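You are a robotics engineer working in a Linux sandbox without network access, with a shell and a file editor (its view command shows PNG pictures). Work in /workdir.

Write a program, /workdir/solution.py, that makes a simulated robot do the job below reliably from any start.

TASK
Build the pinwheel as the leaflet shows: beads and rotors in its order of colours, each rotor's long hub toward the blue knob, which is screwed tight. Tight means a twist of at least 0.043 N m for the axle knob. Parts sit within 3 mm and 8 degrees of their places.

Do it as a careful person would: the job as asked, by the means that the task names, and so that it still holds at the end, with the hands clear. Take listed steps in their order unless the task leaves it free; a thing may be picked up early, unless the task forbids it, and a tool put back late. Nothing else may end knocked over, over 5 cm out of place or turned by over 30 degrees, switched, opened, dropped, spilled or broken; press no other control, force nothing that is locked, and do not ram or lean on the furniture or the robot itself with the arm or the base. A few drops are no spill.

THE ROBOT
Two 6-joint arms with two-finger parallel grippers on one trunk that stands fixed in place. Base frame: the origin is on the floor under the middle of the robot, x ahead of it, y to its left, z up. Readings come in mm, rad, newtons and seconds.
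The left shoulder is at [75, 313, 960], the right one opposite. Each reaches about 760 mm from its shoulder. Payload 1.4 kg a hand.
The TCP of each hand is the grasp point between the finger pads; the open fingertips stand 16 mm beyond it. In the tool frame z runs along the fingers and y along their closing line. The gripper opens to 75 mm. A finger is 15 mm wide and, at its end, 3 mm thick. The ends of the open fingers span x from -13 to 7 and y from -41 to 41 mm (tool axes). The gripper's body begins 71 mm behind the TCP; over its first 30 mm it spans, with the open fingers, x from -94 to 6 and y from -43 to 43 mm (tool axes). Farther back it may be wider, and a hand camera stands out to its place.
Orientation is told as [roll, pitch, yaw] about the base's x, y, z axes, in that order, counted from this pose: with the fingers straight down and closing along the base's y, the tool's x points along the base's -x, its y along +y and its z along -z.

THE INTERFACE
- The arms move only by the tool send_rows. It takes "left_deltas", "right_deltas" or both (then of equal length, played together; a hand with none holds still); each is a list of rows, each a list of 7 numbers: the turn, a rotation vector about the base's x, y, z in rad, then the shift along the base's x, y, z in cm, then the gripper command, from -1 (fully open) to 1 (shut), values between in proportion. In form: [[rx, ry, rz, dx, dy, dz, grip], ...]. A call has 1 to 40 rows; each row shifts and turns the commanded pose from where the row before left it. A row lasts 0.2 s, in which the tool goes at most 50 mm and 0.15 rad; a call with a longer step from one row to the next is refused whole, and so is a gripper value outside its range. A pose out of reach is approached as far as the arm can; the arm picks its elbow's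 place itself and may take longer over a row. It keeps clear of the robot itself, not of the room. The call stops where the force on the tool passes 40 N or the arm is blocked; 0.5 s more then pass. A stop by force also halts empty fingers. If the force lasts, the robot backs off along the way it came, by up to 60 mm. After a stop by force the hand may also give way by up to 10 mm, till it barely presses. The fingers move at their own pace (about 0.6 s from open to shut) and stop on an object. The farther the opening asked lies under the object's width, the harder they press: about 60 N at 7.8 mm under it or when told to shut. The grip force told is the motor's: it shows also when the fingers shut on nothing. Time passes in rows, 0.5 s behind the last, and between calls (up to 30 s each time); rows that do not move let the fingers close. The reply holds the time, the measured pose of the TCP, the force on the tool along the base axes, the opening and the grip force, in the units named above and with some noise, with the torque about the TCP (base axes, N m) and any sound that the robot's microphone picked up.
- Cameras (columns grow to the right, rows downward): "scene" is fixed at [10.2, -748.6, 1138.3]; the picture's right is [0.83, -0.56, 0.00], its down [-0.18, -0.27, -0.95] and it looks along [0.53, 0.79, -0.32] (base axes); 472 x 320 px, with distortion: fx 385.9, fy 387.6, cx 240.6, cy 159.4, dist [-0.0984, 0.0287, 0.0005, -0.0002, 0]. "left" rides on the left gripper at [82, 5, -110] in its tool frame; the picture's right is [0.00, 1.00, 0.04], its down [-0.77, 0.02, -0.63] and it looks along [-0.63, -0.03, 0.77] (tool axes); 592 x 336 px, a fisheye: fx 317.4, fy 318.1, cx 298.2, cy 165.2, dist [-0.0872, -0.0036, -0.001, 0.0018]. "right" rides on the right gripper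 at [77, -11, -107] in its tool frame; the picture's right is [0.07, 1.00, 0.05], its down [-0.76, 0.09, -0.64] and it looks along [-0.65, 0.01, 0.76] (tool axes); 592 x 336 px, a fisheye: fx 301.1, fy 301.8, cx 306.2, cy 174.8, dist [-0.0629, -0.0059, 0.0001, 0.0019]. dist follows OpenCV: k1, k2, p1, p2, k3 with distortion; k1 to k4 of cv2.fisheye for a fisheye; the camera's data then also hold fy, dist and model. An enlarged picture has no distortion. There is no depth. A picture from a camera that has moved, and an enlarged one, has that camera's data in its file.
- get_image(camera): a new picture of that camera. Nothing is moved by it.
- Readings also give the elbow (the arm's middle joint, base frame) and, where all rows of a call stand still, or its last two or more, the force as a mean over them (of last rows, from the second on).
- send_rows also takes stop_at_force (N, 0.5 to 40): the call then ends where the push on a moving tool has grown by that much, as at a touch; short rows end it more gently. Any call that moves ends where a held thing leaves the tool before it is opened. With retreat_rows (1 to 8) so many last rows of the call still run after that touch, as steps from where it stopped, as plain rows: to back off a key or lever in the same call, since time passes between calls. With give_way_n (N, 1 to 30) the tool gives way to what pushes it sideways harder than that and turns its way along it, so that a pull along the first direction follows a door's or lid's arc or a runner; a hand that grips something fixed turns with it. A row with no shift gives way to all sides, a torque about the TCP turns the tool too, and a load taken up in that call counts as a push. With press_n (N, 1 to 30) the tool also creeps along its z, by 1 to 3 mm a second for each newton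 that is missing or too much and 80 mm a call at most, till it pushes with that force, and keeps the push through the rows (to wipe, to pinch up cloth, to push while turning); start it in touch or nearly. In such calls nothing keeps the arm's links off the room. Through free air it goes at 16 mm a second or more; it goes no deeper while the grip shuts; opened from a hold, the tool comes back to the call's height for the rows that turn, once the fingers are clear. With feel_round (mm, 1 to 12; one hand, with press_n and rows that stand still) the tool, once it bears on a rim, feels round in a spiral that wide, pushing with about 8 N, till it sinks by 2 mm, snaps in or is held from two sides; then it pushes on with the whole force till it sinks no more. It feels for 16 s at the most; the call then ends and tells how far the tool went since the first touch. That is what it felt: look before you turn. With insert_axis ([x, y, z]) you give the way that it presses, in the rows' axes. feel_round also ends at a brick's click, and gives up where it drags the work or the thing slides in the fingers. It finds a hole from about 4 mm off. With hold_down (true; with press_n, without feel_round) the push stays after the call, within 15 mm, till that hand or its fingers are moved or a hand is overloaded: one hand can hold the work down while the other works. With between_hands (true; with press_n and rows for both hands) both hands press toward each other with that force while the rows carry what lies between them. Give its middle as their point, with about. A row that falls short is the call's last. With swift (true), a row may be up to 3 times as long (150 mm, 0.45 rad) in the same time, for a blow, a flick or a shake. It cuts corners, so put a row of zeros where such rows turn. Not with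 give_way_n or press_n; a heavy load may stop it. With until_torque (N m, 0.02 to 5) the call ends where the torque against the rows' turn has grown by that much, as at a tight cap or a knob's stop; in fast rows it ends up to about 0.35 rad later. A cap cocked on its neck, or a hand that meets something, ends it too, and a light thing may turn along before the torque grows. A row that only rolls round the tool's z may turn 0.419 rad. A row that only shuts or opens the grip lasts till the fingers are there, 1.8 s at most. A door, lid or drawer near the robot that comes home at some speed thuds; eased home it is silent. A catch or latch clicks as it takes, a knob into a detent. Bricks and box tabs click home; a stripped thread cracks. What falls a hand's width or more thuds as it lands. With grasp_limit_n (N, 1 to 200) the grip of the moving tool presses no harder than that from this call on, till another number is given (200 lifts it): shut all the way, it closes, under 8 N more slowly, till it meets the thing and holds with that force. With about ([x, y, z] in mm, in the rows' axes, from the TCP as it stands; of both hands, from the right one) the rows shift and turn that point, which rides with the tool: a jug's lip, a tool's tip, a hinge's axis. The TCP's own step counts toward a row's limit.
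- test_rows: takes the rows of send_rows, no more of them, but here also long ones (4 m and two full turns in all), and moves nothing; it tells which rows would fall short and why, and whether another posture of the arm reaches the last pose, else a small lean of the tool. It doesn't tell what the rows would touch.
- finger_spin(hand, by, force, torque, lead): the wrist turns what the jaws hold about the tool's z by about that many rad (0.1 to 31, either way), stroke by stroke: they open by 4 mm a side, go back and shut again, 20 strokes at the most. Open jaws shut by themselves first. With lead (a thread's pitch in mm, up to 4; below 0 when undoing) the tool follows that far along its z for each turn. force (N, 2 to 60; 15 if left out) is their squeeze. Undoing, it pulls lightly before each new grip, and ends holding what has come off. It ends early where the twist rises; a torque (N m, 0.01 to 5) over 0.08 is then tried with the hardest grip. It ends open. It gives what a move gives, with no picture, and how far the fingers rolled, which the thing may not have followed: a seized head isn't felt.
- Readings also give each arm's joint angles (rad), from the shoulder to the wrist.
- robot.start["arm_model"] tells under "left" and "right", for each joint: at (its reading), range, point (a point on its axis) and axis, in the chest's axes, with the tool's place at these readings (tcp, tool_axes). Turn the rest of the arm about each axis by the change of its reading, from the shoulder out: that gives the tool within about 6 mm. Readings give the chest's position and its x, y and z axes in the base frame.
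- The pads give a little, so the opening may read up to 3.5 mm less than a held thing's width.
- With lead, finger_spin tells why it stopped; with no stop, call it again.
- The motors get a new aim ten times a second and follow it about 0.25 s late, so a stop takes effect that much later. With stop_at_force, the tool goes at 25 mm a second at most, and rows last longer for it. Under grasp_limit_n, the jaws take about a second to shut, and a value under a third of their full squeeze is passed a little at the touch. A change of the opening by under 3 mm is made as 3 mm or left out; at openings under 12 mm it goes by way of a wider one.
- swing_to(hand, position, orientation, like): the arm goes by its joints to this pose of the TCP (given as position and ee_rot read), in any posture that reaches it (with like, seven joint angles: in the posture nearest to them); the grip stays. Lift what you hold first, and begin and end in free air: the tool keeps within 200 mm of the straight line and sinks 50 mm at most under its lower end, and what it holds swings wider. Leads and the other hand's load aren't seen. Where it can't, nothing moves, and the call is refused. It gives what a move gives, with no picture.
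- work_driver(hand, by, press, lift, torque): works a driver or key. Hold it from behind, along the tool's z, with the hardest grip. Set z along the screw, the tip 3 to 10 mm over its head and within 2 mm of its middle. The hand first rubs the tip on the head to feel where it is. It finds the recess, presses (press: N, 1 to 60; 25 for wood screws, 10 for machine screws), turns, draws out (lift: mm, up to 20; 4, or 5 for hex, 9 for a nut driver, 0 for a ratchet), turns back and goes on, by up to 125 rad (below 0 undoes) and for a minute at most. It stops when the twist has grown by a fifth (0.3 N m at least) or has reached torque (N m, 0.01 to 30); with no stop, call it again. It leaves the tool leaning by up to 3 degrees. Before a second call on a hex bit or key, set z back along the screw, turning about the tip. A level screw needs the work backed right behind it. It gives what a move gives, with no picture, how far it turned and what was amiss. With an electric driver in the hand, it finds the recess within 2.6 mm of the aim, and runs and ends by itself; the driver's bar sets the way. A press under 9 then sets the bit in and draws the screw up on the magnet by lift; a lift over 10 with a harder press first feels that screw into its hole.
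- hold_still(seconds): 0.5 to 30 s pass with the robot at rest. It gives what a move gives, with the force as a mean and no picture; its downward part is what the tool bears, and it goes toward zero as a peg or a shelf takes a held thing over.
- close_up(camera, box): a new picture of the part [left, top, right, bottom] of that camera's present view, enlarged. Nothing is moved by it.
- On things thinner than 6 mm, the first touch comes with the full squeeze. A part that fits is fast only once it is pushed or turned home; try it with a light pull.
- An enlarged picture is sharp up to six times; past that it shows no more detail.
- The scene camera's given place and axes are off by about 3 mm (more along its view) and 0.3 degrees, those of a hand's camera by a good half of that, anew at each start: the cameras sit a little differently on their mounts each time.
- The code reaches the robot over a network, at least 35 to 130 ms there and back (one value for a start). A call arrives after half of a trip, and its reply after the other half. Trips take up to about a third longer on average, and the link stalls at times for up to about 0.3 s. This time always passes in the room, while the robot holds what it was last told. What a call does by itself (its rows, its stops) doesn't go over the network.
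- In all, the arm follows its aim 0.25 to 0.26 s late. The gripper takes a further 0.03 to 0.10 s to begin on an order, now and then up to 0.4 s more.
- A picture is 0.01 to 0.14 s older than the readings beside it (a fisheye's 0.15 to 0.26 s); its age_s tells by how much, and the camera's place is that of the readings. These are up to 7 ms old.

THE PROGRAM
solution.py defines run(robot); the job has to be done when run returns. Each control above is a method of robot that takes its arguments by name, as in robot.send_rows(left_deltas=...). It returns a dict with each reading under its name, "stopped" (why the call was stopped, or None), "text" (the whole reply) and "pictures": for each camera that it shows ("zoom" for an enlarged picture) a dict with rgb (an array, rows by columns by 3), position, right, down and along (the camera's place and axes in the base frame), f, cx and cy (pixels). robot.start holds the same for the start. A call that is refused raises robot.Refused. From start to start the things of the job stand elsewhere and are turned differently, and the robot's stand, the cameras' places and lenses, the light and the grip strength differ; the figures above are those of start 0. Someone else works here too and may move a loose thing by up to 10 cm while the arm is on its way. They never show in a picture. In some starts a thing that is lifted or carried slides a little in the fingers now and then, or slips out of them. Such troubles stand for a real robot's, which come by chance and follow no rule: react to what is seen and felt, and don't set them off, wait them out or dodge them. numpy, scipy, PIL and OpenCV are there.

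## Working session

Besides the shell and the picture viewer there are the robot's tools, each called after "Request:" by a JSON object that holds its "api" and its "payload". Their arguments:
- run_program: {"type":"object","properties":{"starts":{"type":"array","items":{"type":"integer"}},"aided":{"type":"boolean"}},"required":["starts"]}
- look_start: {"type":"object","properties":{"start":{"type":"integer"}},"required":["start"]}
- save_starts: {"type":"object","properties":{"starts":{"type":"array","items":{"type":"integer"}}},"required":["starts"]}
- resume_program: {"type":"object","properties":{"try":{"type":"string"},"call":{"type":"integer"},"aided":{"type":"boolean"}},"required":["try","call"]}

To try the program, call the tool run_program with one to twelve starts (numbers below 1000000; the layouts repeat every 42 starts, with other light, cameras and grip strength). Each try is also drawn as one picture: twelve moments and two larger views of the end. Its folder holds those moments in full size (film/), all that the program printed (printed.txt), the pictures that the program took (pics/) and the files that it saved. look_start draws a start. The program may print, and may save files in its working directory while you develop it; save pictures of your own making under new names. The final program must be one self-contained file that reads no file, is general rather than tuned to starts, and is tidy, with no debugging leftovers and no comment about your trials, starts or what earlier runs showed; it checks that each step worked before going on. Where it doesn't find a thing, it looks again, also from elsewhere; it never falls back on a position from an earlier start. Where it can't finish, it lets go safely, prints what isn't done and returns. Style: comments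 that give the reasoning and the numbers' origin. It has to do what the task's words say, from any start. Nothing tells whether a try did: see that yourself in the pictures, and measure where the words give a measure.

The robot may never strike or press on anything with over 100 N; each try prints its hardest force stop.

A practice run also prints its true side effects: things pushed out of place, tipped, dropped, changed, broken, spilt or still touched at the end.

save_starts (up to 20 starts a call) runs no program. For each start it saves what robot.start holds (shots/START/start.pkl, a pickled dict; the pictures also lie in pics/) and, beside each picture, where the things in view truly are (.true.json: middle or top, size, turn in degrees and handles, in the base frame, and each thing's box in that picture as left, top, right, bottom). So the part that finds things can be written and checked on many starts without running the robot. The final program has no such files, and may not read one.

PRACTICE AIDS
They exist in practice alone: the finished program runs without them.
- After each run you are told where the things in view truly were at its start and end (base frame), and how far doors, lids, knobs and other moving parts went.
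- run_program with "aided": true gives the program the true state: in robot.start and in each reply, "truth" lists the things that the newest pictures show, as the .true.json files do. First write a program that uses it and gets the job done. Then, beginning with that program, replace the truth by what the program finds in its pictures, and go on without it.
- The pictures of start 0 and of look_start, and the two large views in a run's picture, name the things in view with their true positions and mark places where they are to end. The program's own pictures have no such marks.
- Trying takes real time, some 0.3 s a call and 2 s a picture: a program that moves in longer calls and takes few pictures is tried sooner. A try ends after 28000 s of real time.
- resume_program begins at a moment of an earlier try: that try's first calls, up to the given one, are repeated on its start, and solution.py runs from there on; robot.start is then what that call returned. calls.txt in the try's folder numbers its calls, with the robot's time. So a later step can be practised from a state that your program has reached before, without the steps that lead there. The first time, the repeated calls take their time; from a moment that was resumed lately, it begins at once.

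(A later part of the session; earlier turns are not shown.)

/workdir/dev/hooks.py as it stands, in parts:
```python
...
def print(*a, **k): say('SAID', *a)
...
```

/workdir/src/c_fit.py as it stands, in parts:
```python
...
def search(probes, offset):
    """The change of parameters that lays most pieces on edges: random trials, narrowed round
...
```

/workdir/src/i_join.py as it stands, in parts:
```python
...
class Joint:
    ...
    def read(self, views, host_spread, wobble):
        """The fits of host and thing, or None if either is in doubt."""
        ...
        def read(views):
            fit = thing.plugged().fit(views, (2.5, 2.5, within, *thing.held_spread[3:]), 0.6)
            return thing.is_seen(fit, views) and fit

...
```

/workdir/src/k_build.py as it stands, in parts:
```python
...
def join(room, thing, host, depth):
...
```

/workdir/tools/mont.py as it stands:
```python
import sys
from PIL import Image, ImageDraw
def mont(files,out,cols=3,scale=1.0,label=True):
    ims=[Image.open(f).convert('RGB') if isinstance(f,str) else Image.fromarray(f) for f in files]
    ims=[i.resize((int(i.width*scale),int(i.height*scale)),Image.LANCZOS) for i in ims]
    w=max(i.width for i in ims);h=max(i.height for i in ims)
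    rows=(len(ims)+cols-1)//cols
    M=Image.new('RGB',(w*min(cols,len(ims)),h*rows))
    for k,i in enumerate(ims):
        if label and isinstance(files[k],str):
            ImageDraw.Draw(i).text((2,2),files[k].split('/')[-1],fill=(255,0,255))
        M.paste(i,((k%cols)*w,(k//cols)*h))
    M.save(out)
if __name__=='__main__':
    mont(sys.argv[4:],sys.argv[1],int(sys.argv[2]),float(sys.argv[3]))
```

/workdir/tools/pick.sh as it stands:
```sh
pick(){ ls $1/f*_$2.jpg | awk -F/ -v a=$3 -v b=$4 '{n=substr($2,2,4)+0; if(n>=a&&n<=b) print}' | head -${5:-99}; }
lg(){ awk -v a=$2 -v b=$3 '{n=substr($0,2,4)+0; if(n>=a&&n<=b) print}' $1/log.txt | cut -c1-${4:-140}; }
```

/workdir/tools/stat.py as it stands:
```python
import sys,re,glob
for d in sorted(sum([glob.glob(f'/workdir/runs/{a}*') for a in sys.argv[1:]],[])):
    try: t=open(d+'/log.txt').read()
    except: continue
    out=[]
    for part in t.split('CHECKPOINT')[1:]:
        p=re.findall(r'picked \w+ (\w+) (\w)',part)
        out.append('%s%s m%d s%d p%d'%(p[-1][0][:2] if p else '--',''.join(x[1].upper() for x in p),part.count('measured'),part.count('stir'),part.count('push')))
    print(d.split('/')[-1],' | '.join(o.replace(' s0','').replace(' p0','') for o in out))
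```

Request:
{"api": "run_program", "payload": {"starts": [42,43,44,47,52,54,49,60], "aided": true}}

```text
start 42: the program ran to its end; ended at 2365 s after 1091 calls; force stops 0; side effects: none; picture: runs/049_start42/film.png
truly, at the start (base frame, mm): pinwheel foot middle [577.0, -6.0, 760.0], turned -73.0 degrees; square stick middle [519.0, 155.0, 761.0], turned 106.0 degrees; axle block middle [531.0, 223.0, 763.0], turned -85.0 degrees; pinwheel rotor middle [563.0, -191.0, 763.0], turned 127.0 degrees; large bead middle [682.0, 378.0, 759.0], turned 26.0 degrees; pinwheel rotor middle [450.0, -318.0, 763.0], turned 27.0 degrees; large bead middle [543.0, 331.0, 764.0], turned 100.0 degrees; pinwheel rotor middle [414.0, -187.0, 763.0], turned 144.0 degrees; large bead middle [535.0, 425.0, 759.0], turned -146.0 degrees; axle spacer middle [489.0, 265.0, 754.0], turned 93.0 degrees; axle spacer middle [415.0, 263.0, 754.0], turned 145.0 degrees; axle knob middle [570.0, -360.0, 757.0], turned -179.0 degrees; stick parts tray middle [523.0, 246.0, 754.0], turned -85.0 degrees; rotor tray middle [518.0, -262.0, 752.0], turned -84.0 degrees
truly, at the end (base frame, mm): pinwheel foot middle [577.0, -6.0, 760.0], turned -73.0 degrees; square stick middle [576.0, -8.0, 844.0], turned -163.0 degrees; axle block middle [525.0, -24.0, 932.0], turned -73.0 degrees; pinwheel rotor middle [541.0, -20.0, 935.0], turned 147.0 degrees; large bead middle [576.0, -8.0, 849.0], turned -27.0 degrees; pinwheel rotor middle [516.0, -27.0, 933.0], turned -73.0 degrees; large bead middle [576.0, -7.0, 820.0], turned -27.0 degrees; pinwheel rotor middle [492.0, -34.0, 932.0], turned -69.0 degrees; large bead middle [577.0, -7.0, 790.0], turned -174.0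 degrees; axle spacer middle [557.0, -15.0, 936.0], turned -43.0 degrees; axle spacer middle [476.0, -39.0, 931.0], turned -71.0 degrees; axle knob middle [465.0, -43.0, 931.0], turned -77.0 degrees; rotor tray middle [518.0, -262.0, 752.0], turned -84.0 degrees; stick parts tray middle [523.0, 246.0, 754.0], turned -85.0 degrees
[663 1293] SAID the yellow spacer doesn't go onto the brown block; starting that step afresh
[927 1816] SAID the yellow spacer isn't where it was; starting that step afresh
[1090 2360] SAID The pinwheel is built and its knob is tight.

start 43: the program ran to its end; ended at 1954 s after 872 calls; force stops 0; side effects: none; picture: runs/049_start43/film.png
truly, at the start (base frame, mm): pinwheel foot middle [411.0, -30.0, 757.0], turned -44.0 degrees; square stick middle [382.0, 133.0, 757.0], turned 93.0 degrees; axle block middle [382.0, 176.0, 762.0], turned -76.0 degrees; pinwheel rotor middle [527.0, -226.0, 760.0], turned 8.0 degrees; large bead middle [407.0, 261.0, 761.0], turned -143.0 degrees; pinwheel rotor middle [446.0, -392.0, 760.0], turned -55.0 degrees; large bead middle [283.0, 374.0, 756.0], turned 47.0 degrees; pinwheel rotor middle [361.0, -264.0, 760.0], turned -94.0 degrees; large bead middle [277.0, 292.0, 761.0], turned 120.0 degrees; axle spacer middle [209.0, 195.0, 746.0], turned 92.0 degrees; axle spacer middle [350.0, 224.0, 751.0], turned 178.0 degrees; axle knob middle [514.0, -351.0, 754.0], turned -178.0 degrees; stick parts tray middle [369.0, 200.0, 752.0], turned -76.0 degrees; rotor tray middle [486.0, -308.0, 749.0], turned -79.0 degrees; pinwheel leaflet middle [713.0, 53.0, 874.0], turned -73.0 degrees
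truly, at the end (base frame, mm): pinwheel foot middle [411.0, -30.0, 757.0], turned -44.0 degrees; square stick middle [411.0, -32.0, 842.0], turned 46.0 degrees; axle block middle [374.0, -71.0, 931.0], turned -44.0 degrees; pinwheel rotor middle [385.0, -59.0, 934.0], turned -43.0 degrees; large bead middle [411.0, -31.0, 847.0], turned -135.0 degrees; pinwheel rotor middle [367.0, -78.0, 932.0], turned 139.0 degrees; large bead middle [411.0, -31.0, 818.0], turned -91.0 degrees; pinwheel rotor middle [350.0, -96.0, 931.0], turned -62.0 degrees; large bead middle [411.0, -31.0, 788.0], turned 160.0 degrees; axle spacer middle [338.0, -109.0, 930.0], turned 134.0 degrees; axle knob middle [330.0, -117.0, 930.0], turned -45.0 degrees; rotor tray middle [486.0, -308.0, 749.0], turned -79.0 degrees; stick parts tray middle [369.0, 200.0, 752.0], turned -76.0 degrees
[871 1946] SAID The pinwheel is built and its knob is tight.

start 44: the program ran to its end; ended at 1772 s after 729 calls; force stops 0; side effects: none; picture: runs/049_start44/film.png
truly, at the start (base frame, mm): pinwheel foot middle [418.0, -98.0, 752.0], turned 151.0 degrees; square stick middle [402.0, 34.0, 754.0], turned 81.0 degrees; axle block middle [374.0, 96.0, 756.0], turned 68.0 degrees; pinwheel rotor middle [504.0, -305.0, 754.0], turned 44.0 degrees; large bead middle [537.0, 183.0, 751.0], turned 170.0 degrees; pinwheel rotor middle [365.0, -461.0, 754.0], turned 108.0 degrees; large bead middle [355.0, 309.0, 751.0], turned 109.0 degrees; pinwheel rotor middle [346.0, -308.0, 754.0], turned -138.0 degrees; large bead middle [285.0, 235.0, 756.0], turned -42.0 degrees; axle spacer middle [232.0, 99.0, 741.0], turned 117.0 degrees; axle spacer middle [264.0, 37.0, 746.0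], turned 103.0 degrees; axle knob middle [612.0, -459.0, 743.0], turned -86.0 degrees; stick parts tray middle [380.0, 136.0, 746.0], turned -85.0 degrees; rotor tray middle [440.0, -369.0, 744.0], turned -89.0 degrees
truly, at the end (base frame, mm): pinwheel foot middle [418.0, -98.0, 752.0], turned 151.0 degrees; square stick middle [418.0, -100.0, 835.0], turned -119.0 degrees; axle block middle [393.0, -147.0, 921.0], turned -29.0 degrees; pinwheel rotor middle [401.0, -133.0, 924.0], turned 148.0 degrees; large bead middle [418.0, -100.0, 839.0], turned 151.0 degrees; pinwheel rotor middle [389.0, -155.0, 923.0], turned 155.0 degrees; large bead middle [418.0, -99.0, 811.0], turned 106.0 degrees; pinwheel rotor middle [377.0, -176.0, 921.0], turned -29.0 degrees; large bead middle [418.0, -98.0, 782.0], turned -75.0 degrees; axle spacer middle [409.0, -118.0, 925.0], turned 151.0 degrees; axle spacer middle [369.0, -191.0, 920.0], turned 149.0 degrees; axle knob middle [364.0, -201.0, 920.0], turned -16.0 degrees; rotor tray middle [440.0, -369.0, 744.0], turned -89.0 degrees; stick parts tray middle [379.0, 134.0, 746.0], turned -85.0 degrees
[150  348] SAID the wooden stick slipped out of the fingers; starting that step afresh
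[366  789] SAID the yellow spacer isn't where it was; starting that step afresh
[728 1767] SAID The pinwheel is built and its knob is tight.

start 47: the program ran to its end; ended at 1832 s after 816 calls; force stops 0; side effects: none; picture: runs/049_start47/film.png
truly, at the start (base frame, mm): pinwheel foot middle [485.0, 85.0, 751.0], turned -21.0 degrees; square stick middle [477.0, 258.0, 753.0], turned -81.0 degrees; axle block middle [476.0, 310.0, 755.0], turned -80.0 degrees; pinwheel rotor middle [562.0, -120.0, 754.0], turned -2.0 degrees; large bead middle [541.0, 414.0, 755.0], turned -31.0 degrees; pinwheel rotor middle [446.0, -262.0, 754.0], turned -19.0 degrees; large bead middle [348.0, 496.0, 750.0], turned 144.0 degrees; pinwheel rotor middle [414.0, -131.0, 754.0], turned -108.0 degrees; large bead middle [428.0, 506.0, 750.0], turned 77.0 degrees; axle spacer middle [383.0, 347.0, 745.0], turned -131.0 degrees; axle spacer middle [395.0, 279.0, 745.0], turned -42.0 degrees; axle knob middle [745.0, -259.0, 743.0], turned -21.0 degrees; stick parts tray middle [465.0, 334.0, 746.0], turned -80.0 degrees; rotor tray middle [537.0, -202.0, 744.0], turned -76.0 degrees
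truly, at the end (base frame, mm): pinwheel foot middle [481.0, 87.0, 751.0], turned -21.0 degrees; square stick middle [481.0, 85.0, 833.0], turned -111.0 degrees; axle block middle [464.0, 36.0, 918.0], turned -21.0 degrees; pinwheel rotor middle [470.0, 51.0, 921.0], turned 159.0 degrees; large bead middle [481.0, 85.0, 838.0], turned -67.0 degrees; pinwheel rotor middle [461.0, 28.0, 920.0], turned -18.0 degrees; large bead middle [481.0, 86.0, 809.0], turned 25.0 degrees; pinwheel rotor middle [452.0, 4.0, 918.0], turned -23.0 degrees; large bead middle [481.0, 86.0, 781.0], turned 14.0 degrees; axle spacer middle [446.0, -11.0, 917.0], turned -25.0 degrees; axle knob middle [442.0, -21.0, 917.0], turned -6.0 degrees; stick parts tray middle [465.0, 334.0, 746.0], turned -80.0 degrees; rotor tray middle [536.0, -202.0, 744.0], turned -76.0 degrees
[582 1218] SAID the yellow spacer isn't where it was; starting that step afresh
[815 1825] SAID The pinwheel is built and its knob is tight.

start 52: the program ran to its end; ended at 1843 s after 737 calls; force stops 0; side effects: none; picture: runs/049_start52/film.png
truly, at the start (base frame, mm): pinwheel foot middle [465.0, -66.0, 763.0], turned -148.0 degrees; square stick middle [401.0, 138.0, 764.0], turned -71.0 degrees; axle block middle [385.0, 205.0, 766.0], turned -71.0 degrees; pinwheel rotor middle [508.0, -251.0, 764.0], turned -41.0 degrees; large bead middle [495.0, 400.0, 762.0], turned 50.0 degrees; pinwheel rotor middle [407.0, -419.0, 764.0], turned 152.0 degrees; large bead middle [373.0, 281.0, 766.0], turned 140.0 degrees; pinwheel rotor middle [366.0, -309.0, 765.0], turned -43.0 degrees; large bead middle [316.0, 401.0, 762.0], turned 54.0 degrees; axle spacer middle [244.0, 237.0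, 756.0], turned 156.0 degrees; axle spacer middle [269.0, 160.0, 756.0], turned 2.0 degrees; axle knob middle [658.0, -280.0, 754.0], turned -131.0 degrees; stick parts tray middle [370.0, 228.0, 756.0], turned -71.0 degrees; rotor tray middle [478.0, -320.0, 754.0], turned -78.0 degrees; pinwheel leaflet middle [720.0, 64.0, 879.0], turned -80.0 degrees
truly, at the end (base frame, mm): pinwheel foot middle [463.0, -64.0, 763.0], turned -148.0 degrees; square stick middle [462.0, -64.0, 848.0], turned -148.0 degrees; axle block middle [416.0, -93.0, 936.0], turned -58.0 degrees; pinwheel rotor middle [430.0, -84.0, 940.0], turned 124.0 degrees; large bead middle [463.0, -65.0, 853.0], turned -15.0 degrees; pinwheel rotor middle [408.0, -98.0, 938.0], turned -59.0 degrees; large bead middle [463.0, -65.0, 823.0], turned 163.0 degrees; pinwheel rotor middle [386.0, -111.0, 937.0], turned 126.0 degrees; large bead middle [463.0, -65.0, 793.0], turned -96.0 degrees; axle spacer middle [371.0, -121.0, 936.0], turned 121.0 degrees; axle knob middle [361.0, -127.0, 936.0], turned -61.0 degrees; rotor tray middle [478.0, -319.0, 754.0], turned -78.0 degrees; stick parts tray middle [370.0, 228.0, 756.0], turned -71.0 degrees
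[404  887] SAID the orange rotor isn't where it was; starting that step afresh
[736 1838] SAID The pinwheel is built and its knob is tight.

start 54: the program ran to its end; ended at 1644 s after 699 calls; force stops 0; side effects: none; picture: runs/049_start54/film.png
truly, at the start (base frame, mm): pinwheel foot middle [379.0, -117.0, 753.0], turned 127.0 degrees; square stick middle [407.0, 47.0, 755.0], turned 95.0 degrees; axle block middle [393.0, 108.0, 758.0], turned 94.0 degrees; pinwheel rotor middle [427.0, -400.0, 755.0], turned -137.0 degrees; large bead middle [324.0, 201.0, 757.0], turned 158.0 degrees; pinwheel rotor middle [297.0, -462.0, 755.0], turned 66.0 degrees; large bead middle [249.0, 265.0, 752.0], turned 75.0 degrees; pinwheel rotor middle [301.0, -302.0, 755.0], turned -29.0 degrees; large bead middle [487.0, 150.0, 757.0], turned 48.0 degrees; axle spacer middle [370.0, 194.0, 747.0], turned -43.0 degrees; axle spacer middle [304.0, 114.0, 747.0], turned 119.0 degrees; axle knob middle [520.0, -536.0, 744.0], turned -148.0 degrees; stick parts tray middle [400.0, 125.0, 747.0], turned -92.0 degrees; rotor tray middle [360.0, -403.0, 745.0], turned -97.0 degrees; pinwheel leaflet middle [664.0, -142.0, 870.0], turned -90.0 degrees
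truly, at the end (base frame, mm): pinwheel foot middle [379.0, -117.0, 753.0], turned 127.0 degrees; square stick middle [377.0, -116.0, 835.0], turned -143.0 degrees; axle block middle [345.0, -75.0, 921.0], turned -143.0 degrees; pinwheel rotor middle [355.0, -88.0, 924.0], turned 21.0 degrees; large bead middle [378.0, -116.0, 840.0], turned 132.0 degrees; pinwheel rotor middle [340.0, -69.0, 923.0], turned 35.0 degrees; large bead middle [379.0, -116.0, 811.0], turned 42.0 degrees; pinwheel rotor middle [325.0, -48.0, 922.0], turned -112.0 degrees; large bead middle [379.0, -116.0, 782.0], turned -27.0 degrees; axle spacer middle [365.0, -102.0, 925.0], turned 39.0 degrees; axle spacer middle [314.0, -35.0, 921.0], turned 36.0 degrees; axle knob middle [307.0, -26.0, 921.0], turned -144.0 degrees; rotor tray middle [360.0, -403.0, 745.0], turned -97.0 degrees; stick parts tray middle [400.0, 123.0, 747.0], turned -92.0 degrees
[698 1638] SAID The pinwheel is built and its knob is tight.

start 49: the program ran to its end; ended at 1960 s after 845 calls; force stops 0; side effects: none; picture: runs/049_start49/film.png
truly, at the start (base frame, mm): pinwheel foot middle [587.0, -46.0, 756.0], turned -60.0 degrees; square stick middle [462.0, 116.0, 757.0], turned 88.0 degrees; axle block middle [464.0, 168.0, 762.0], turned -81.0 degrees; pinwheel rotor middle [586.0, -267.0, 758.0], turned 19.0 degrees; large bead middle [601.0, 277.0, 755.0], turned 150.0 degrees; pinwheel rotor middle [459.0, -364.0, 758.0], turned 104.0 degrees; large bead middle [433.0, 272.0, 761.0], turned 114.0 degrees; pinwheel rotor middle [447.0, -234.0, 758.0], turned -113.0 degrees; large bead middle [298.0, 187.0, 755.0], turned 136.0 degrees; axle spacer middle [316.0,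 118.0, 745.0], turned -30.0 degrees; axle spacer middle [350.0, 114.0, 751.0], turned 31.0 degrees; axle knob middle [650.0, -360.0, 753.0], turned -129.0 degrees; stick parts tray middle [454.0, 191.0, 752.0], turned -81.0 degrees
truly, at the end (base frame, mm): pinwheel foot middle [586.0, -46.0, 756.0], turned -60.0 degrees; square stick middle [585.0, -47.0, 837.0], turned 120.0 degrees; axle block middle [541.0, -74.0, 922.0], turned -60.0 degrees; pinwheel rotor middle [555.0, -66.0, 925.0], turned -60.0 degrees; large bead middle [585.0, -47.0, 842.0], turned 78.0 degrees; pinwheel rotor middle [533.0, -78.0, 923.0], turned 155.0 degrees; large bead middle [585.0, -46.0, 814.0], turned 126.0 degrees; pinwheel rotor middle [512.0, -90.0, 922.0], turned -64.0 degrees; large bead middle [586.0, -46.0, 785.0], turned 117.0 degrees; axle spacer middle [569.0, -58.0, 925.0], turned 116.0 degrees; axle spacer middle [497.0, -99.0, 921.0], turned 119.0 degrees; axle knob middle [488.0, -104.0, 921.0], turned 122.0 degrees; rotor tray middle [540.0, -310.0, 749.0], turned -91.0 degrees; stick parts tray middle [453.0, 191.0, 752.0], turned -82.0 degrees
truly, parts that move: brown carton back bottom flap turns from 90 (shut) to 0 (open) degrees: 0 at the start, 0 to 0 on the way, 0 at the end; brown carton right bottom flap turns from 90 (shut) to 0 (open) degrees: -0 at the start, -0 to -0 on the way, -0 at the end; brown carton right wall turns from 90 (shut) to 0 (open) degrees: 2 at the start, 2 to 2 on the way, 2 at the end; brown carton back wall turns from 90 (shut) to 0 (open) degrees: 178 at the start, 178 to 178 on the way, 178 at the end
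[634 1320] SAID the yellow spacer isn't seen at the brown block; starting that step afresh
[844 1952] SAID The pinwheel is built and its knob is tight.

start 60: the program ran to its end; ended at 864 s after 419 calls; force stops 0; side effects: none; picture: runs/049_start60/film.png
truly, at the start (base frame, mm): pinwheel foot middle [512.0, 55.0, 753.0], turned 167.0 degrees; square stick middle [460.0, 211.0, 756.0], turned 100.0 degrees; axle block middle [473.0, 275.0, 758.0], turned -80.0 degrees; pinwheel rotor middle [577.0, -155.0, 755.0], turned -80.0 degrees; large bead middle [614.0, 417.0, 752.0], turned 161.0 degrees; pinwheel rotor middle [484.0, -306.0, 755.0], turned 112.0 degrees; large bead middle [387.0, 462.0, 752.0], turned 55.0 degrees; pinwheel rotor middle [441.0, -160.0, 755.0], turned -6.0 degrees; large bead middle [391.0, 390.0, 757.0], turned 41.0 degrees; axle spacer middle [325.0, 201.0, 742.0], turned -51.0 degrees; axle spacer middle [392.0, 243.0, 747.0], turned -135.0 degrees; axle knob middle [659.0, -250.0, 750.0], turned 133.0 degrees; stick parts tray middle [462.0, 298.0, 748.0], turned -80.0 degrees; rotor tray middle [552.0, -216.0, 746.0], turned -80.0 degrees
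truly, at the end (base frame, mm): pinwheel foot middle [512.0, 55.0, 753.0], turned 167.0 degrees; square stick middle [512.0, 54.0, 833.0], turned 167.0 degrees; axle block middle [500.0, 4.0, 916.0], turned -13.0 degrees; pinwheel rotor middle [502.0, 14.0, 919.0], turned 177.0 degrees; large bead middle [512.0, 55.0, 837.0], turned 160.0 degrees; pinwheel rotor middle [484.0, -306.0, 755.0], turned 112.0 degrees; large bead middle [512.0, 55.0, 810.0], turned 86.0 degrees; pinwheel rotor middle [441.0, -160.0, 755.0], turned -6.0 degrees; large bead middle [512.0, 55.0, 782.0], turned -78.0 degrees; axle spacer middle [506.0, 30.0, 919.0], turned 169.0 degrees; axle knob middle [659.0, -250.0, 750.0], turned 133.0 degrees; stick parts tray middle [462.0, 298.0, 748.0], turned -80.0 degrees; rotor tray middle [552.0, -216.0, 746.0], turned -80.0 degrees
[418  858] SAID The pinwheel isn't finished: the orange rotor isn't home. Fitted so far: wooden stick, green bead, white bead, orange bead, brown block, yellow spacer; all other parts are still to be fitted.
```

```bash
cd /workdir; python tools/stat.py 049; cd runs; source ../tools/pick.sh; lg 049_start60 330 420 170; python ../tools/mont.py /tmp/m.jpg 4 0.55 $(pick 049_start60 Spacer 365 385 9 | tail -2) $(pick 049_start60 Rotor 385 420 9 | tail -6)
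```

```text
049_start42 stLL m2 s2 p1 | beL m1 | beL m1 s1 | beL m1 | blLR m2 s1 p1 | spLRR m15 s15 | roR m1 s1 | roR m1 | roR m1 | spLR m1 | knR m1
049_start43 stL m1 p1 | beL m1 | beL m2 s1 | beL m1 | blR m2 p2 | spLR m1 s2 | roR m1 s1 | roR m1 s2 | roR m1 s1 | spLR m1 s2 | knR m6
049_start44 stR m1 p1 | beR m1 | beL m1 | beL m1 | blR m1 p1 | spR m1 s1 | roR m1 | roR m1 | roR m1 s1 | spR m1 | knR m1
049_start47 stLL m1 p1 | beL m1 | beL m1 | beL m1 | blLR m1 p1 | spLR m2 s2 | roR m1 s1 | roR m2 s1 | roR m1 | spLR m2 s2 | knRR m3
049_start49 stL m1 s1 p1 | beR m1 | beL m2 s2 | beL m1 s1 | blLR m2 s1 p1 | spR m1 | roR m2 s1 | roR m1 | roR m1 | spLRR m3 s3 | knRR m1
049_start52 stL m1 p1 | beL m1 | beL m1 | beL m1 s1 | blR m1 p1 | spLR m1 | roR m2 s2 | roR m1 s1 | roR m1 s1 | spLR m1 | knRR m1
049_start54 stR m1 p1 | beL m1 | beR m1 | beR m1 | blRL m1 p1 | spL m1 | roRL m1 | roRL m1 | roRL m1 | spL m1 | knRL m1
049_start60 stL m1 p1 | beL m1 | beL m1 | beL m1 s1 | blLR m1 s1 p1 | spR m1 | roR m1
[332  696]   glance [-0.3  0.2 -0.6] believed [-1.2  0.6  0.2]
[341  712]   push 2:13.4 2:10.2 2:6.6 2:3.2 2:2.8 3:2.8 4:2.7 0:3.8
[347  722]   inspected brown block True [  1.5   1.2 -17. ] want 17.3
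[347  722] CHECKPOINT s5
[355  736] picked yellow spacer right [-8.1 -0.  17.3] [ 0.7 -0.  -0.7] w 13.0 14.8 cost 5.1
[363  754]   measured host [-0.5 -0.6  0.7] [-0.2  0.6 -0.2] grasp [-2.7 -0.5 -0.7] [ 0.3 -0.3 -0.3]
[371  762]   glance [-1.4  0.9 -2.1] believed [-0.6  0.2 -3.2]
[374  766]   deep [  1.6   0.7 -12. ] believed [ -0.3   1.1 -14.1]
[382  786]   inspected yellow spacer True [  1.6  -1.9 -92.7] want 96.3
[382  786] CHECKPOINT s6
[390  800] picked orange rotor right [ 4.7 -0.  30.4] [-0.4  0.  -0.9] w 17.1 18.6 cost 2.4
[399  823]   measured host [ 0.5  0.3 -0.8] [ 0.4 -0.3  0.3] grasp [-0.2 -1.7 -0.7] [-0.  -0.2 -0. ]
[407  831]   glance [ 0.2  0.8 -4.4] believed [ 2.1  0.1 -4.2]
[410  835]   deep [ -1.8  -0.4 -14.7] believed [ -0.4   0.8 -14.4]
[418  858]   inspected orange rotor False [ -1.2   1.4 -83.2] want 88.4
[418  858] Traceback (most recent call last):
[418  858] SAID The pinwheel isn't finished: the orange rotor isn't home. Fitted so far: wooden stick, green bead, white bead, orange bead, brown block, yellow spacer; al
[419  864] real 1014 s, cpu 65 s
```

View /tmp/m.jpg

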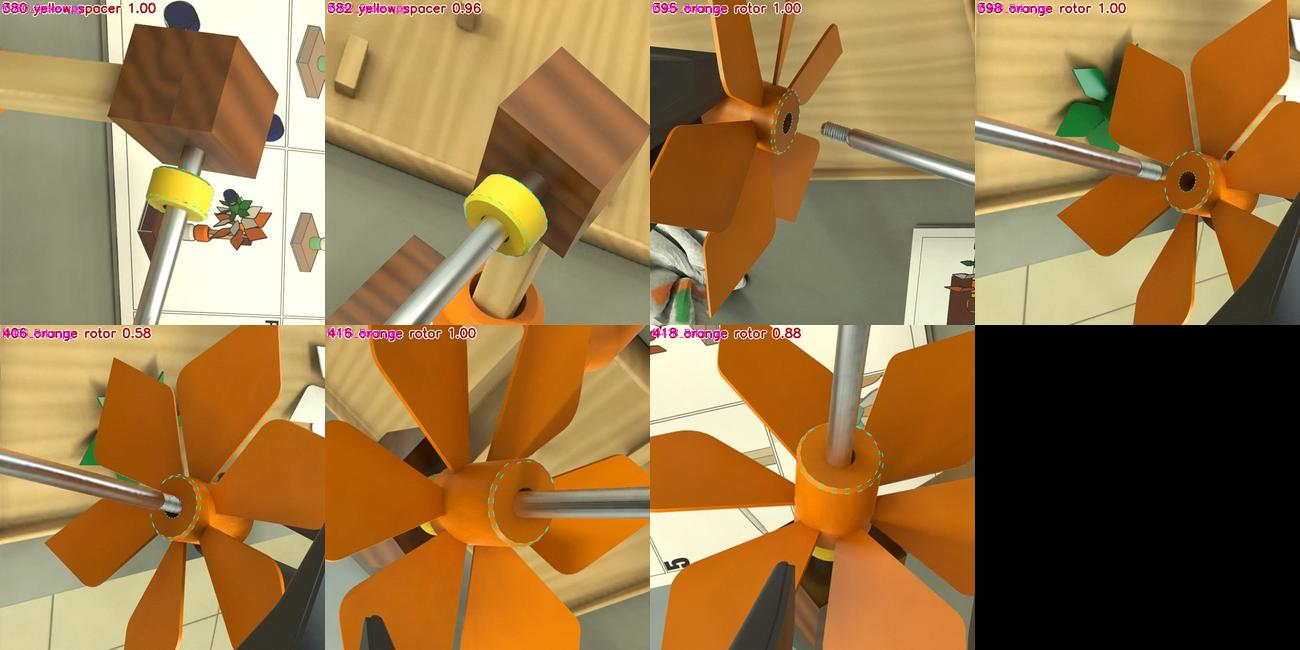

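```bash
cd /workdir/runs; source ../tools/pick.sh; lg 049_start42 440 790 150 | grep -v stir | cut -c1-5,11-; python ../tools/mont.py /tmp/m.jpg 5 0.5 $(pick 049_start42 Spacer 470 560 15)
```

```text
[447  picked yellow spacer left [-3.8  0.  19.1] [ 0.3 -0.  -0.9] w 13.7 15.6 cost 1.8
[460  picked yellow spacer right [ 2.7  0.  18.4] [-0.2 -0.  -1. ] w 14.4 15.6 cost 3.3
[468    measured host [ 0.6 -1.8 -1.2] [0.4 0.2 0.2] grasp [ 2.5 -1.7  0.9] [0.2 0.4 0. ]
[476    glance [ 0.9 -0.7 -4.3] believed [ 0.5 -0.1 -3.7]
[479    deep [-2.  -0.4 -9.8] believed [ -0.7   1.9 -15.1]
[482    deep [ -1.8   0.  -10. ] believed [ -2.2   2.8 -15.6]
[489    measured host [-1.9  2.4  0.6] [-1.1  0.3 -0.8] grasp [-1.4  0.7 -1.7] [0.3 0.1 0.1]
[498    glance None believed [ 0.5 -0.7 -3.2]
[501    glance None believed [ 0.7 -0.  -4.7]
[508    measured host [-0.1 -1.4  0. ] [2.4 0.6 0.3] grasp [ 0.5 -0.3  0.1] [-0.2  0.  -0. ]
[517    glance [-1.6 -0.7 -3.3] believed [-1.5 -1.  -3.3]
[520    deep [-1.5  0.1 -9.6] believed [  0.    0.8 -15.1]
[523    deep [-1.1  0.3 -9.6] believed [ -1.1   2.2 -15.3]
[530    measured host [ 0.2  2.4 -0.7] [-1.5 -1.2  0.1] grasp [-0.5  1.6  0.7] [ 0.1 -0.1  0. ]
[539    glance [-0.6 -1.5 -3.1] believed [ 2.1 -0.5 -3.4]
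[542    deep [  0.3  -0.3 -11.1] believed [  1.    0.2 -15.5]
[545    deep [ -1.   -0.1 -10.7] believed [  0.    0.7 -16.2]
[552    measured host [ 1.6 -1.   1.1] [2.  1.2 0.2] grasp [ 0.7 -2.   0.2] [-0.1 -0.2 -0. ]
[561    glance [-1.4 -6.7 -4.5] believed [ 1.3 -0.5 -4.3]
[564    glance [-4.  -7.4 -5.8] believed [-1.8 -1.3 -4.7]
[575    measured host [-1.8  1.   1. ] [-1.9 -0.5 -0.5] grasp [-1.6  2.4 -0.7] [-0.1  0.2 -0. ]
[584    glance None believed [-1.2 -0.3 -2.6]
[587    glance None believed [-2.5 -0.4 -2.8]
[594    measured host [ 0.8 -3.  -1.7] [ 1.  -0.3  0.2] grasp [ 0.7 -0.7 -0. ] [ 0.1 -0.3  0. ]
[602    glance None believed [-0.1  0.2 -3.4]
[605    glance None believed [-1.1  0.7 -4.5]
[612    measured host [ 0.7  0.2 -0.3] [-1.1 -0.3  0. ] grasp [ 0.5 -1.   1.4] [0.1 0.2 0. ]
[621    glance [-3.2 -0.5 -0.2] believed [-0.8 -0.3 -3.4]
[624    glance [-5.6  1.8  1.1] believed [-2.4 -0.2 -3.4]
[631    measured host [4.3 0.1 3.3] [2.8 2.9 0.2] grasp [-0.7  1.1 -0.9] [-0.1  0.3 -0. ]
[640    glance None believed [ 1.2  0.2 -3. ]
[643    glance None believed [-0.3  0.6 -4.2]
[650    measured host [-4.3 -2.2 -2.5] [ 1.2 -1.2 -0. ] grasp [ 0.  -0.7 -0.1] [-0.3 -0.3 -0.1]
[659    glance [ 0.9 -6.8 -3. ] believed [ 2.6  0.4 -3.9]
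[662    glance [-1.4 -8.8 -4.8] believed [-0.8 -0.3 -3.9]
[663  SAID the yellow spacer doesn't go onto the brown block; starting that step afresh
[686  picked yellow spacer right [ 0.4 -0.  18.5] [-0.1  0.  -1. ] w 14.4 15.6 cost 3.2
[696    measured host [0.7 0.2 0.3] [1.1 0.4 0.4] grasp [ 0.8 -0.4 -0.6] [-0.1  0.3 -0. ]
[705    glance [-1.4  0.6 -2.9] believed [-0.8 -1.6 -3.1]
[708    deep [ -2.2   2.1 -10.1] believed [ -0.1   1.8 -15.7]
[711    deep [ -1.7   2.8 -10.7] believed [ -1.    2.9 -16.3]
[725    measured host [-0.6  0.1 -1.9] [-2.1 -1.2  0.1] grasp [ 0.8 -0.9 -0.6] [-0.1  0.2 -0. ]
[734    glance [-7.1 -7.5  0.1] believed [-2.6 -0.5 -3. ]
[737    glance [-7.7 -7.  -0.2] believed [-1.2  0.3 -4.4]
[745    measured host [-1.5  1.5  1.8] [ 0.4  0.7 -0.2] grasp [-1.6  1.3 -0. ] [-0.  -0.4 -0. ]
[754    glance None believed [ 0.6 -0.3 -3.9]
[757    glance None believed [ 1.  -0.2 -4.1]
[764    measured host [ 0.5 -1.9 -1.8] [-2.  -1.7  0.3] grasp [ 0.2  0.1 -0.6] [0.1 0.1 0. ]
[773    glance [-3.4 -1.4 -0.5] believed [ 0.3  0.3 -3.9]
[776    glance [-2.5 -1.7 -4.3] believed [ 1.3 -0.7 -4.5]
[779    deep [ -1.   -0.8 -11.2] believed [  1.6   1.3 -16.5]
[782    deep [ -0.9  -0.4 -10.6] believed [ -1.    2.4 -15.7]
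[789    measured host [-0.2  2.6  1.5] [-0.8  0.2 -0.8] grasp [ 0.7 -0.5  0.1] [0.  0.2 0. ]
```

View /tmp/m.jpg

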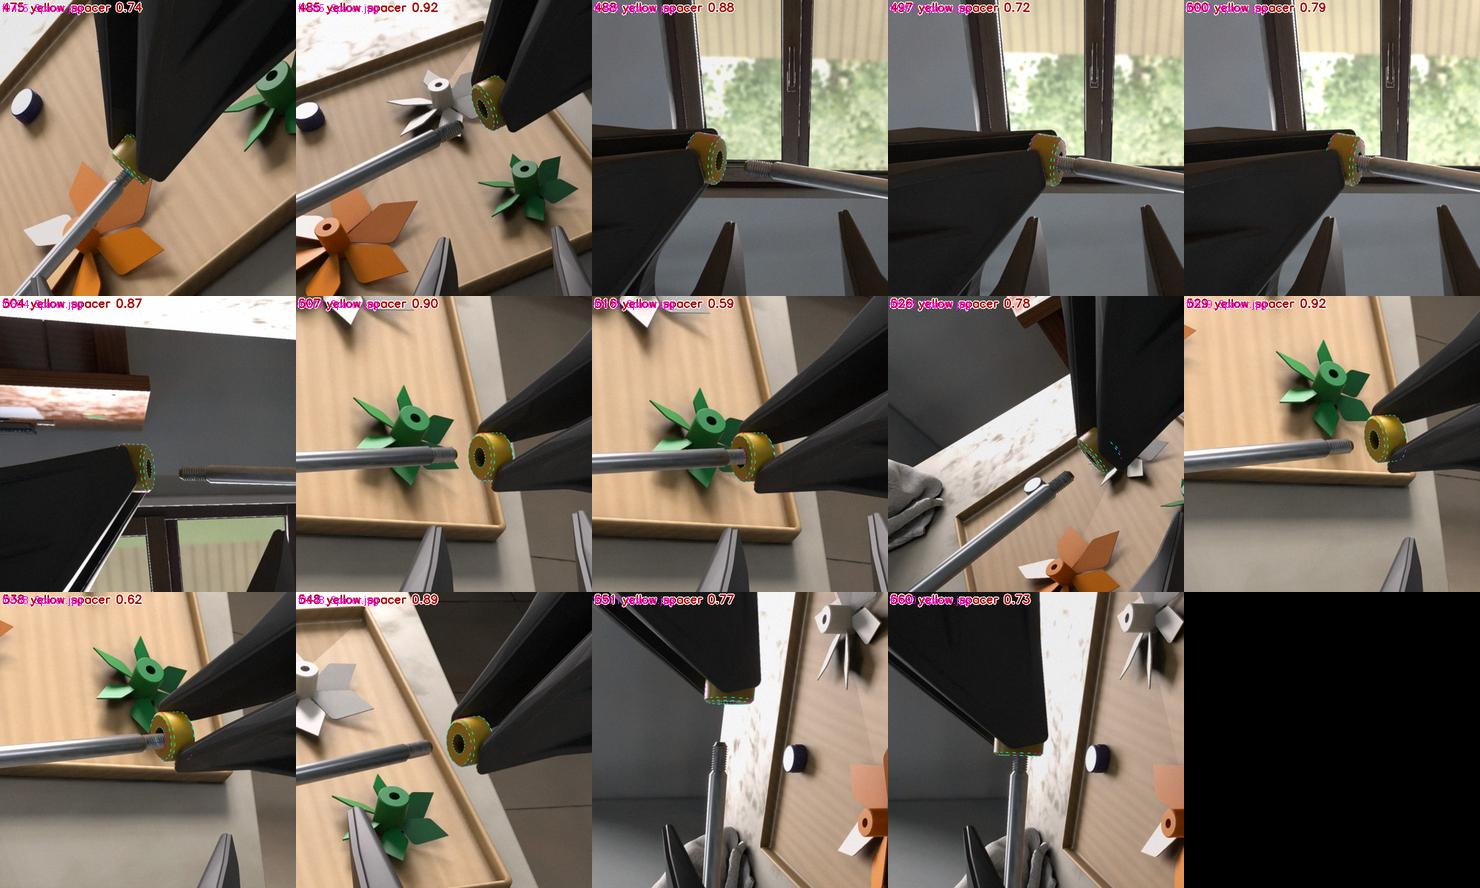

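```bash
cd /workdir; cat > tools/seq.py <<'E'
import sys,re,glob
kinds=sys.argv[1].split(',')
for d in sorted(sum([glob.glob(f'/workdir/runs/{a}*') for a in sys.argv[2:]],[])):
    try: t=open(d+'/log.txt').read()
    except: continue
    for part in t.split('CHECKPOINT')[1:]:
        p=re.findall(r'picked \w+ (\w+) (\w)',part)
        if not p or p[-1][0][:2] not in kinds: continue
        o=[]
        for l in part.split('\n'):
            m=re.search(r'(glance|deep) (None|\[[^\]]*\])',l)
            if m:
                if m[2]=='None': o.append('N')
                else: v=[float(x) for x in m[2][1:-1].split()]; o.append('%s%.0f/%.0f'%(m[1][0],-v[2],(v[0]**2+v[1]**2)**.5) if m[1]=='glance' else 'D%.0f'%-v[2])
            elif 'measured' in l: o.append('|')
            elif 'stir' in l: o.append('s')
            elif 'drawn' in l: o.append('dr'+l.split()[-1])
            elif 'push' in l: o.append('P%d'%l.count(':'))
        print(d.split('/')[-1].replace('_start',':'),p[-1][0][:2],' '.join(o))
E
python tools/seq.py sp,ro 048 049 | awk '{k=$1; $1=""; a[k]=a[k] " ;" $0} END{for(k in a) print k a[k]}' | sort; python tools/seq.py kn 049; cd runs; source ../tools/pick.sh; python ../tools/mont.py /tmp/m.jpg 4 0.62 $(pick 049_start42 Block 478 482 4) $(pick 049_start42 Block 497 501 4) $(pick 049_start42 Block 519 523 4)
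```

```text
048:42 ; sp | g3/7 s g5/3 D14 ; ro | g3/4 D13 ; ro | g3/7 s g5/8 | g4/1 D10 s D10 | g4/1 D16
048:44 ; sp | g2/4 D16 ; ro | g3/1 D12 ; ro | g2/2 D12 ; ro | g4/1 D10 s D16 ; sp | g3/2 D11 s D15
048:45 ; sp | g3/6 s g4/7 | g-0/1 s g3/2 D15 ; ro | g0/2 s g4/3 D10 s D17 ; ro | g4/2 D15 ; ro | g0/1 s g6/1 D16 ; sp | g3/0 D15
048:52 ; sp |
048:53 ; sp | g3/3 D15 ; ro | g3/1 D12 ; ro | g3/1 D12 ; ro | g2/1 D13 ; sp | g1/3 s g5/1 D15
048:54 ; sp | g3/2 D16 ; ro | g4/1 D17 ; ro
049:42 ; sp | g4/1 D10 s D10 | N s N | g3/2 D10 s D10 | g3/2 D11 s D11 | g4/7 s g6/8 | N s N | N s N | g0/3 s g-1/6 | N s N | g3/7 s g5/9 | g3/2 D10 s D11 | g-0/10 s g0/10 | N s N | g0/4 s g4/3 D11 s D11 | g4/3 D15 ; ro | g-0/3 s g3/1 D14 ; ro | g3/0 D15 ; ro | g4/2 D16 ; sp | g4/4 D15
049:43 ; sp | g1/1 s g2/2 D9 s D15 ; ro | g1/0 D8 s D17 ; ro | g0/2 s g3/1 D10 s D17 ; ro | g3/2 D10 s D17 ; sp | g2/4 s g5/3 D10 s D16
049:44 ; sp | N s g5/1 D16 ; ro | g3/1 D13 ; ro | g4/1 D15 ; ro | g4/1 D11 s D16 ; sp | g2/2 D14
049:47 ; sp | g-0/2 s g-0/7 | g1/3 s g5/1 D14 ; ro | g2/0 D11 s D17 ; ro | g3/1 D11 s D10 | g3/1 D15 ; ro | g3/1 D14 ; sp | g3/5 s g6/1 D14 s D16 | g3/1 D14
049:49 ; sp | g3/2 D15 ; ro | g4/1 D11 s D11 | g3/2 D14 ; ro | g3/2 D14 ; ro | g4/4 D13 ; sp | g4/1 D10 s D11 | g1/4 s g5/1 D8 s D6 | g3/1 D16
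049:52 ; sp | g2/2 D15 ; ro | g1/1 s g4/8 | g5/2 D10 s D17 ; ro | g4/1 D10 s D17 ; ro | g3/1 D12 s D17 ; sp | g3/2 D14
049:54 ; sp | g5/2 D17 ; ro | g4/1 D14 ; ro | g3/1 D15 ; ro | g4/4 D15 ; sp | g4/1 D16
049:60 ; sp | g2/2 D12 ; ro | g4/1 D15
049:42 kn | dr7.0
049:43 kn | dr0.0 | dr0.0 | dr0.0 | dr0.0 | dr0.0 | dr8.5
049:44 kn | dr7.0
049:47 kn | dr1.0 | dr0.5 | dr7.5
049:49 kn | dr8.5
049:52 kn | dr7.5
049:54 kn | dr8.5
```

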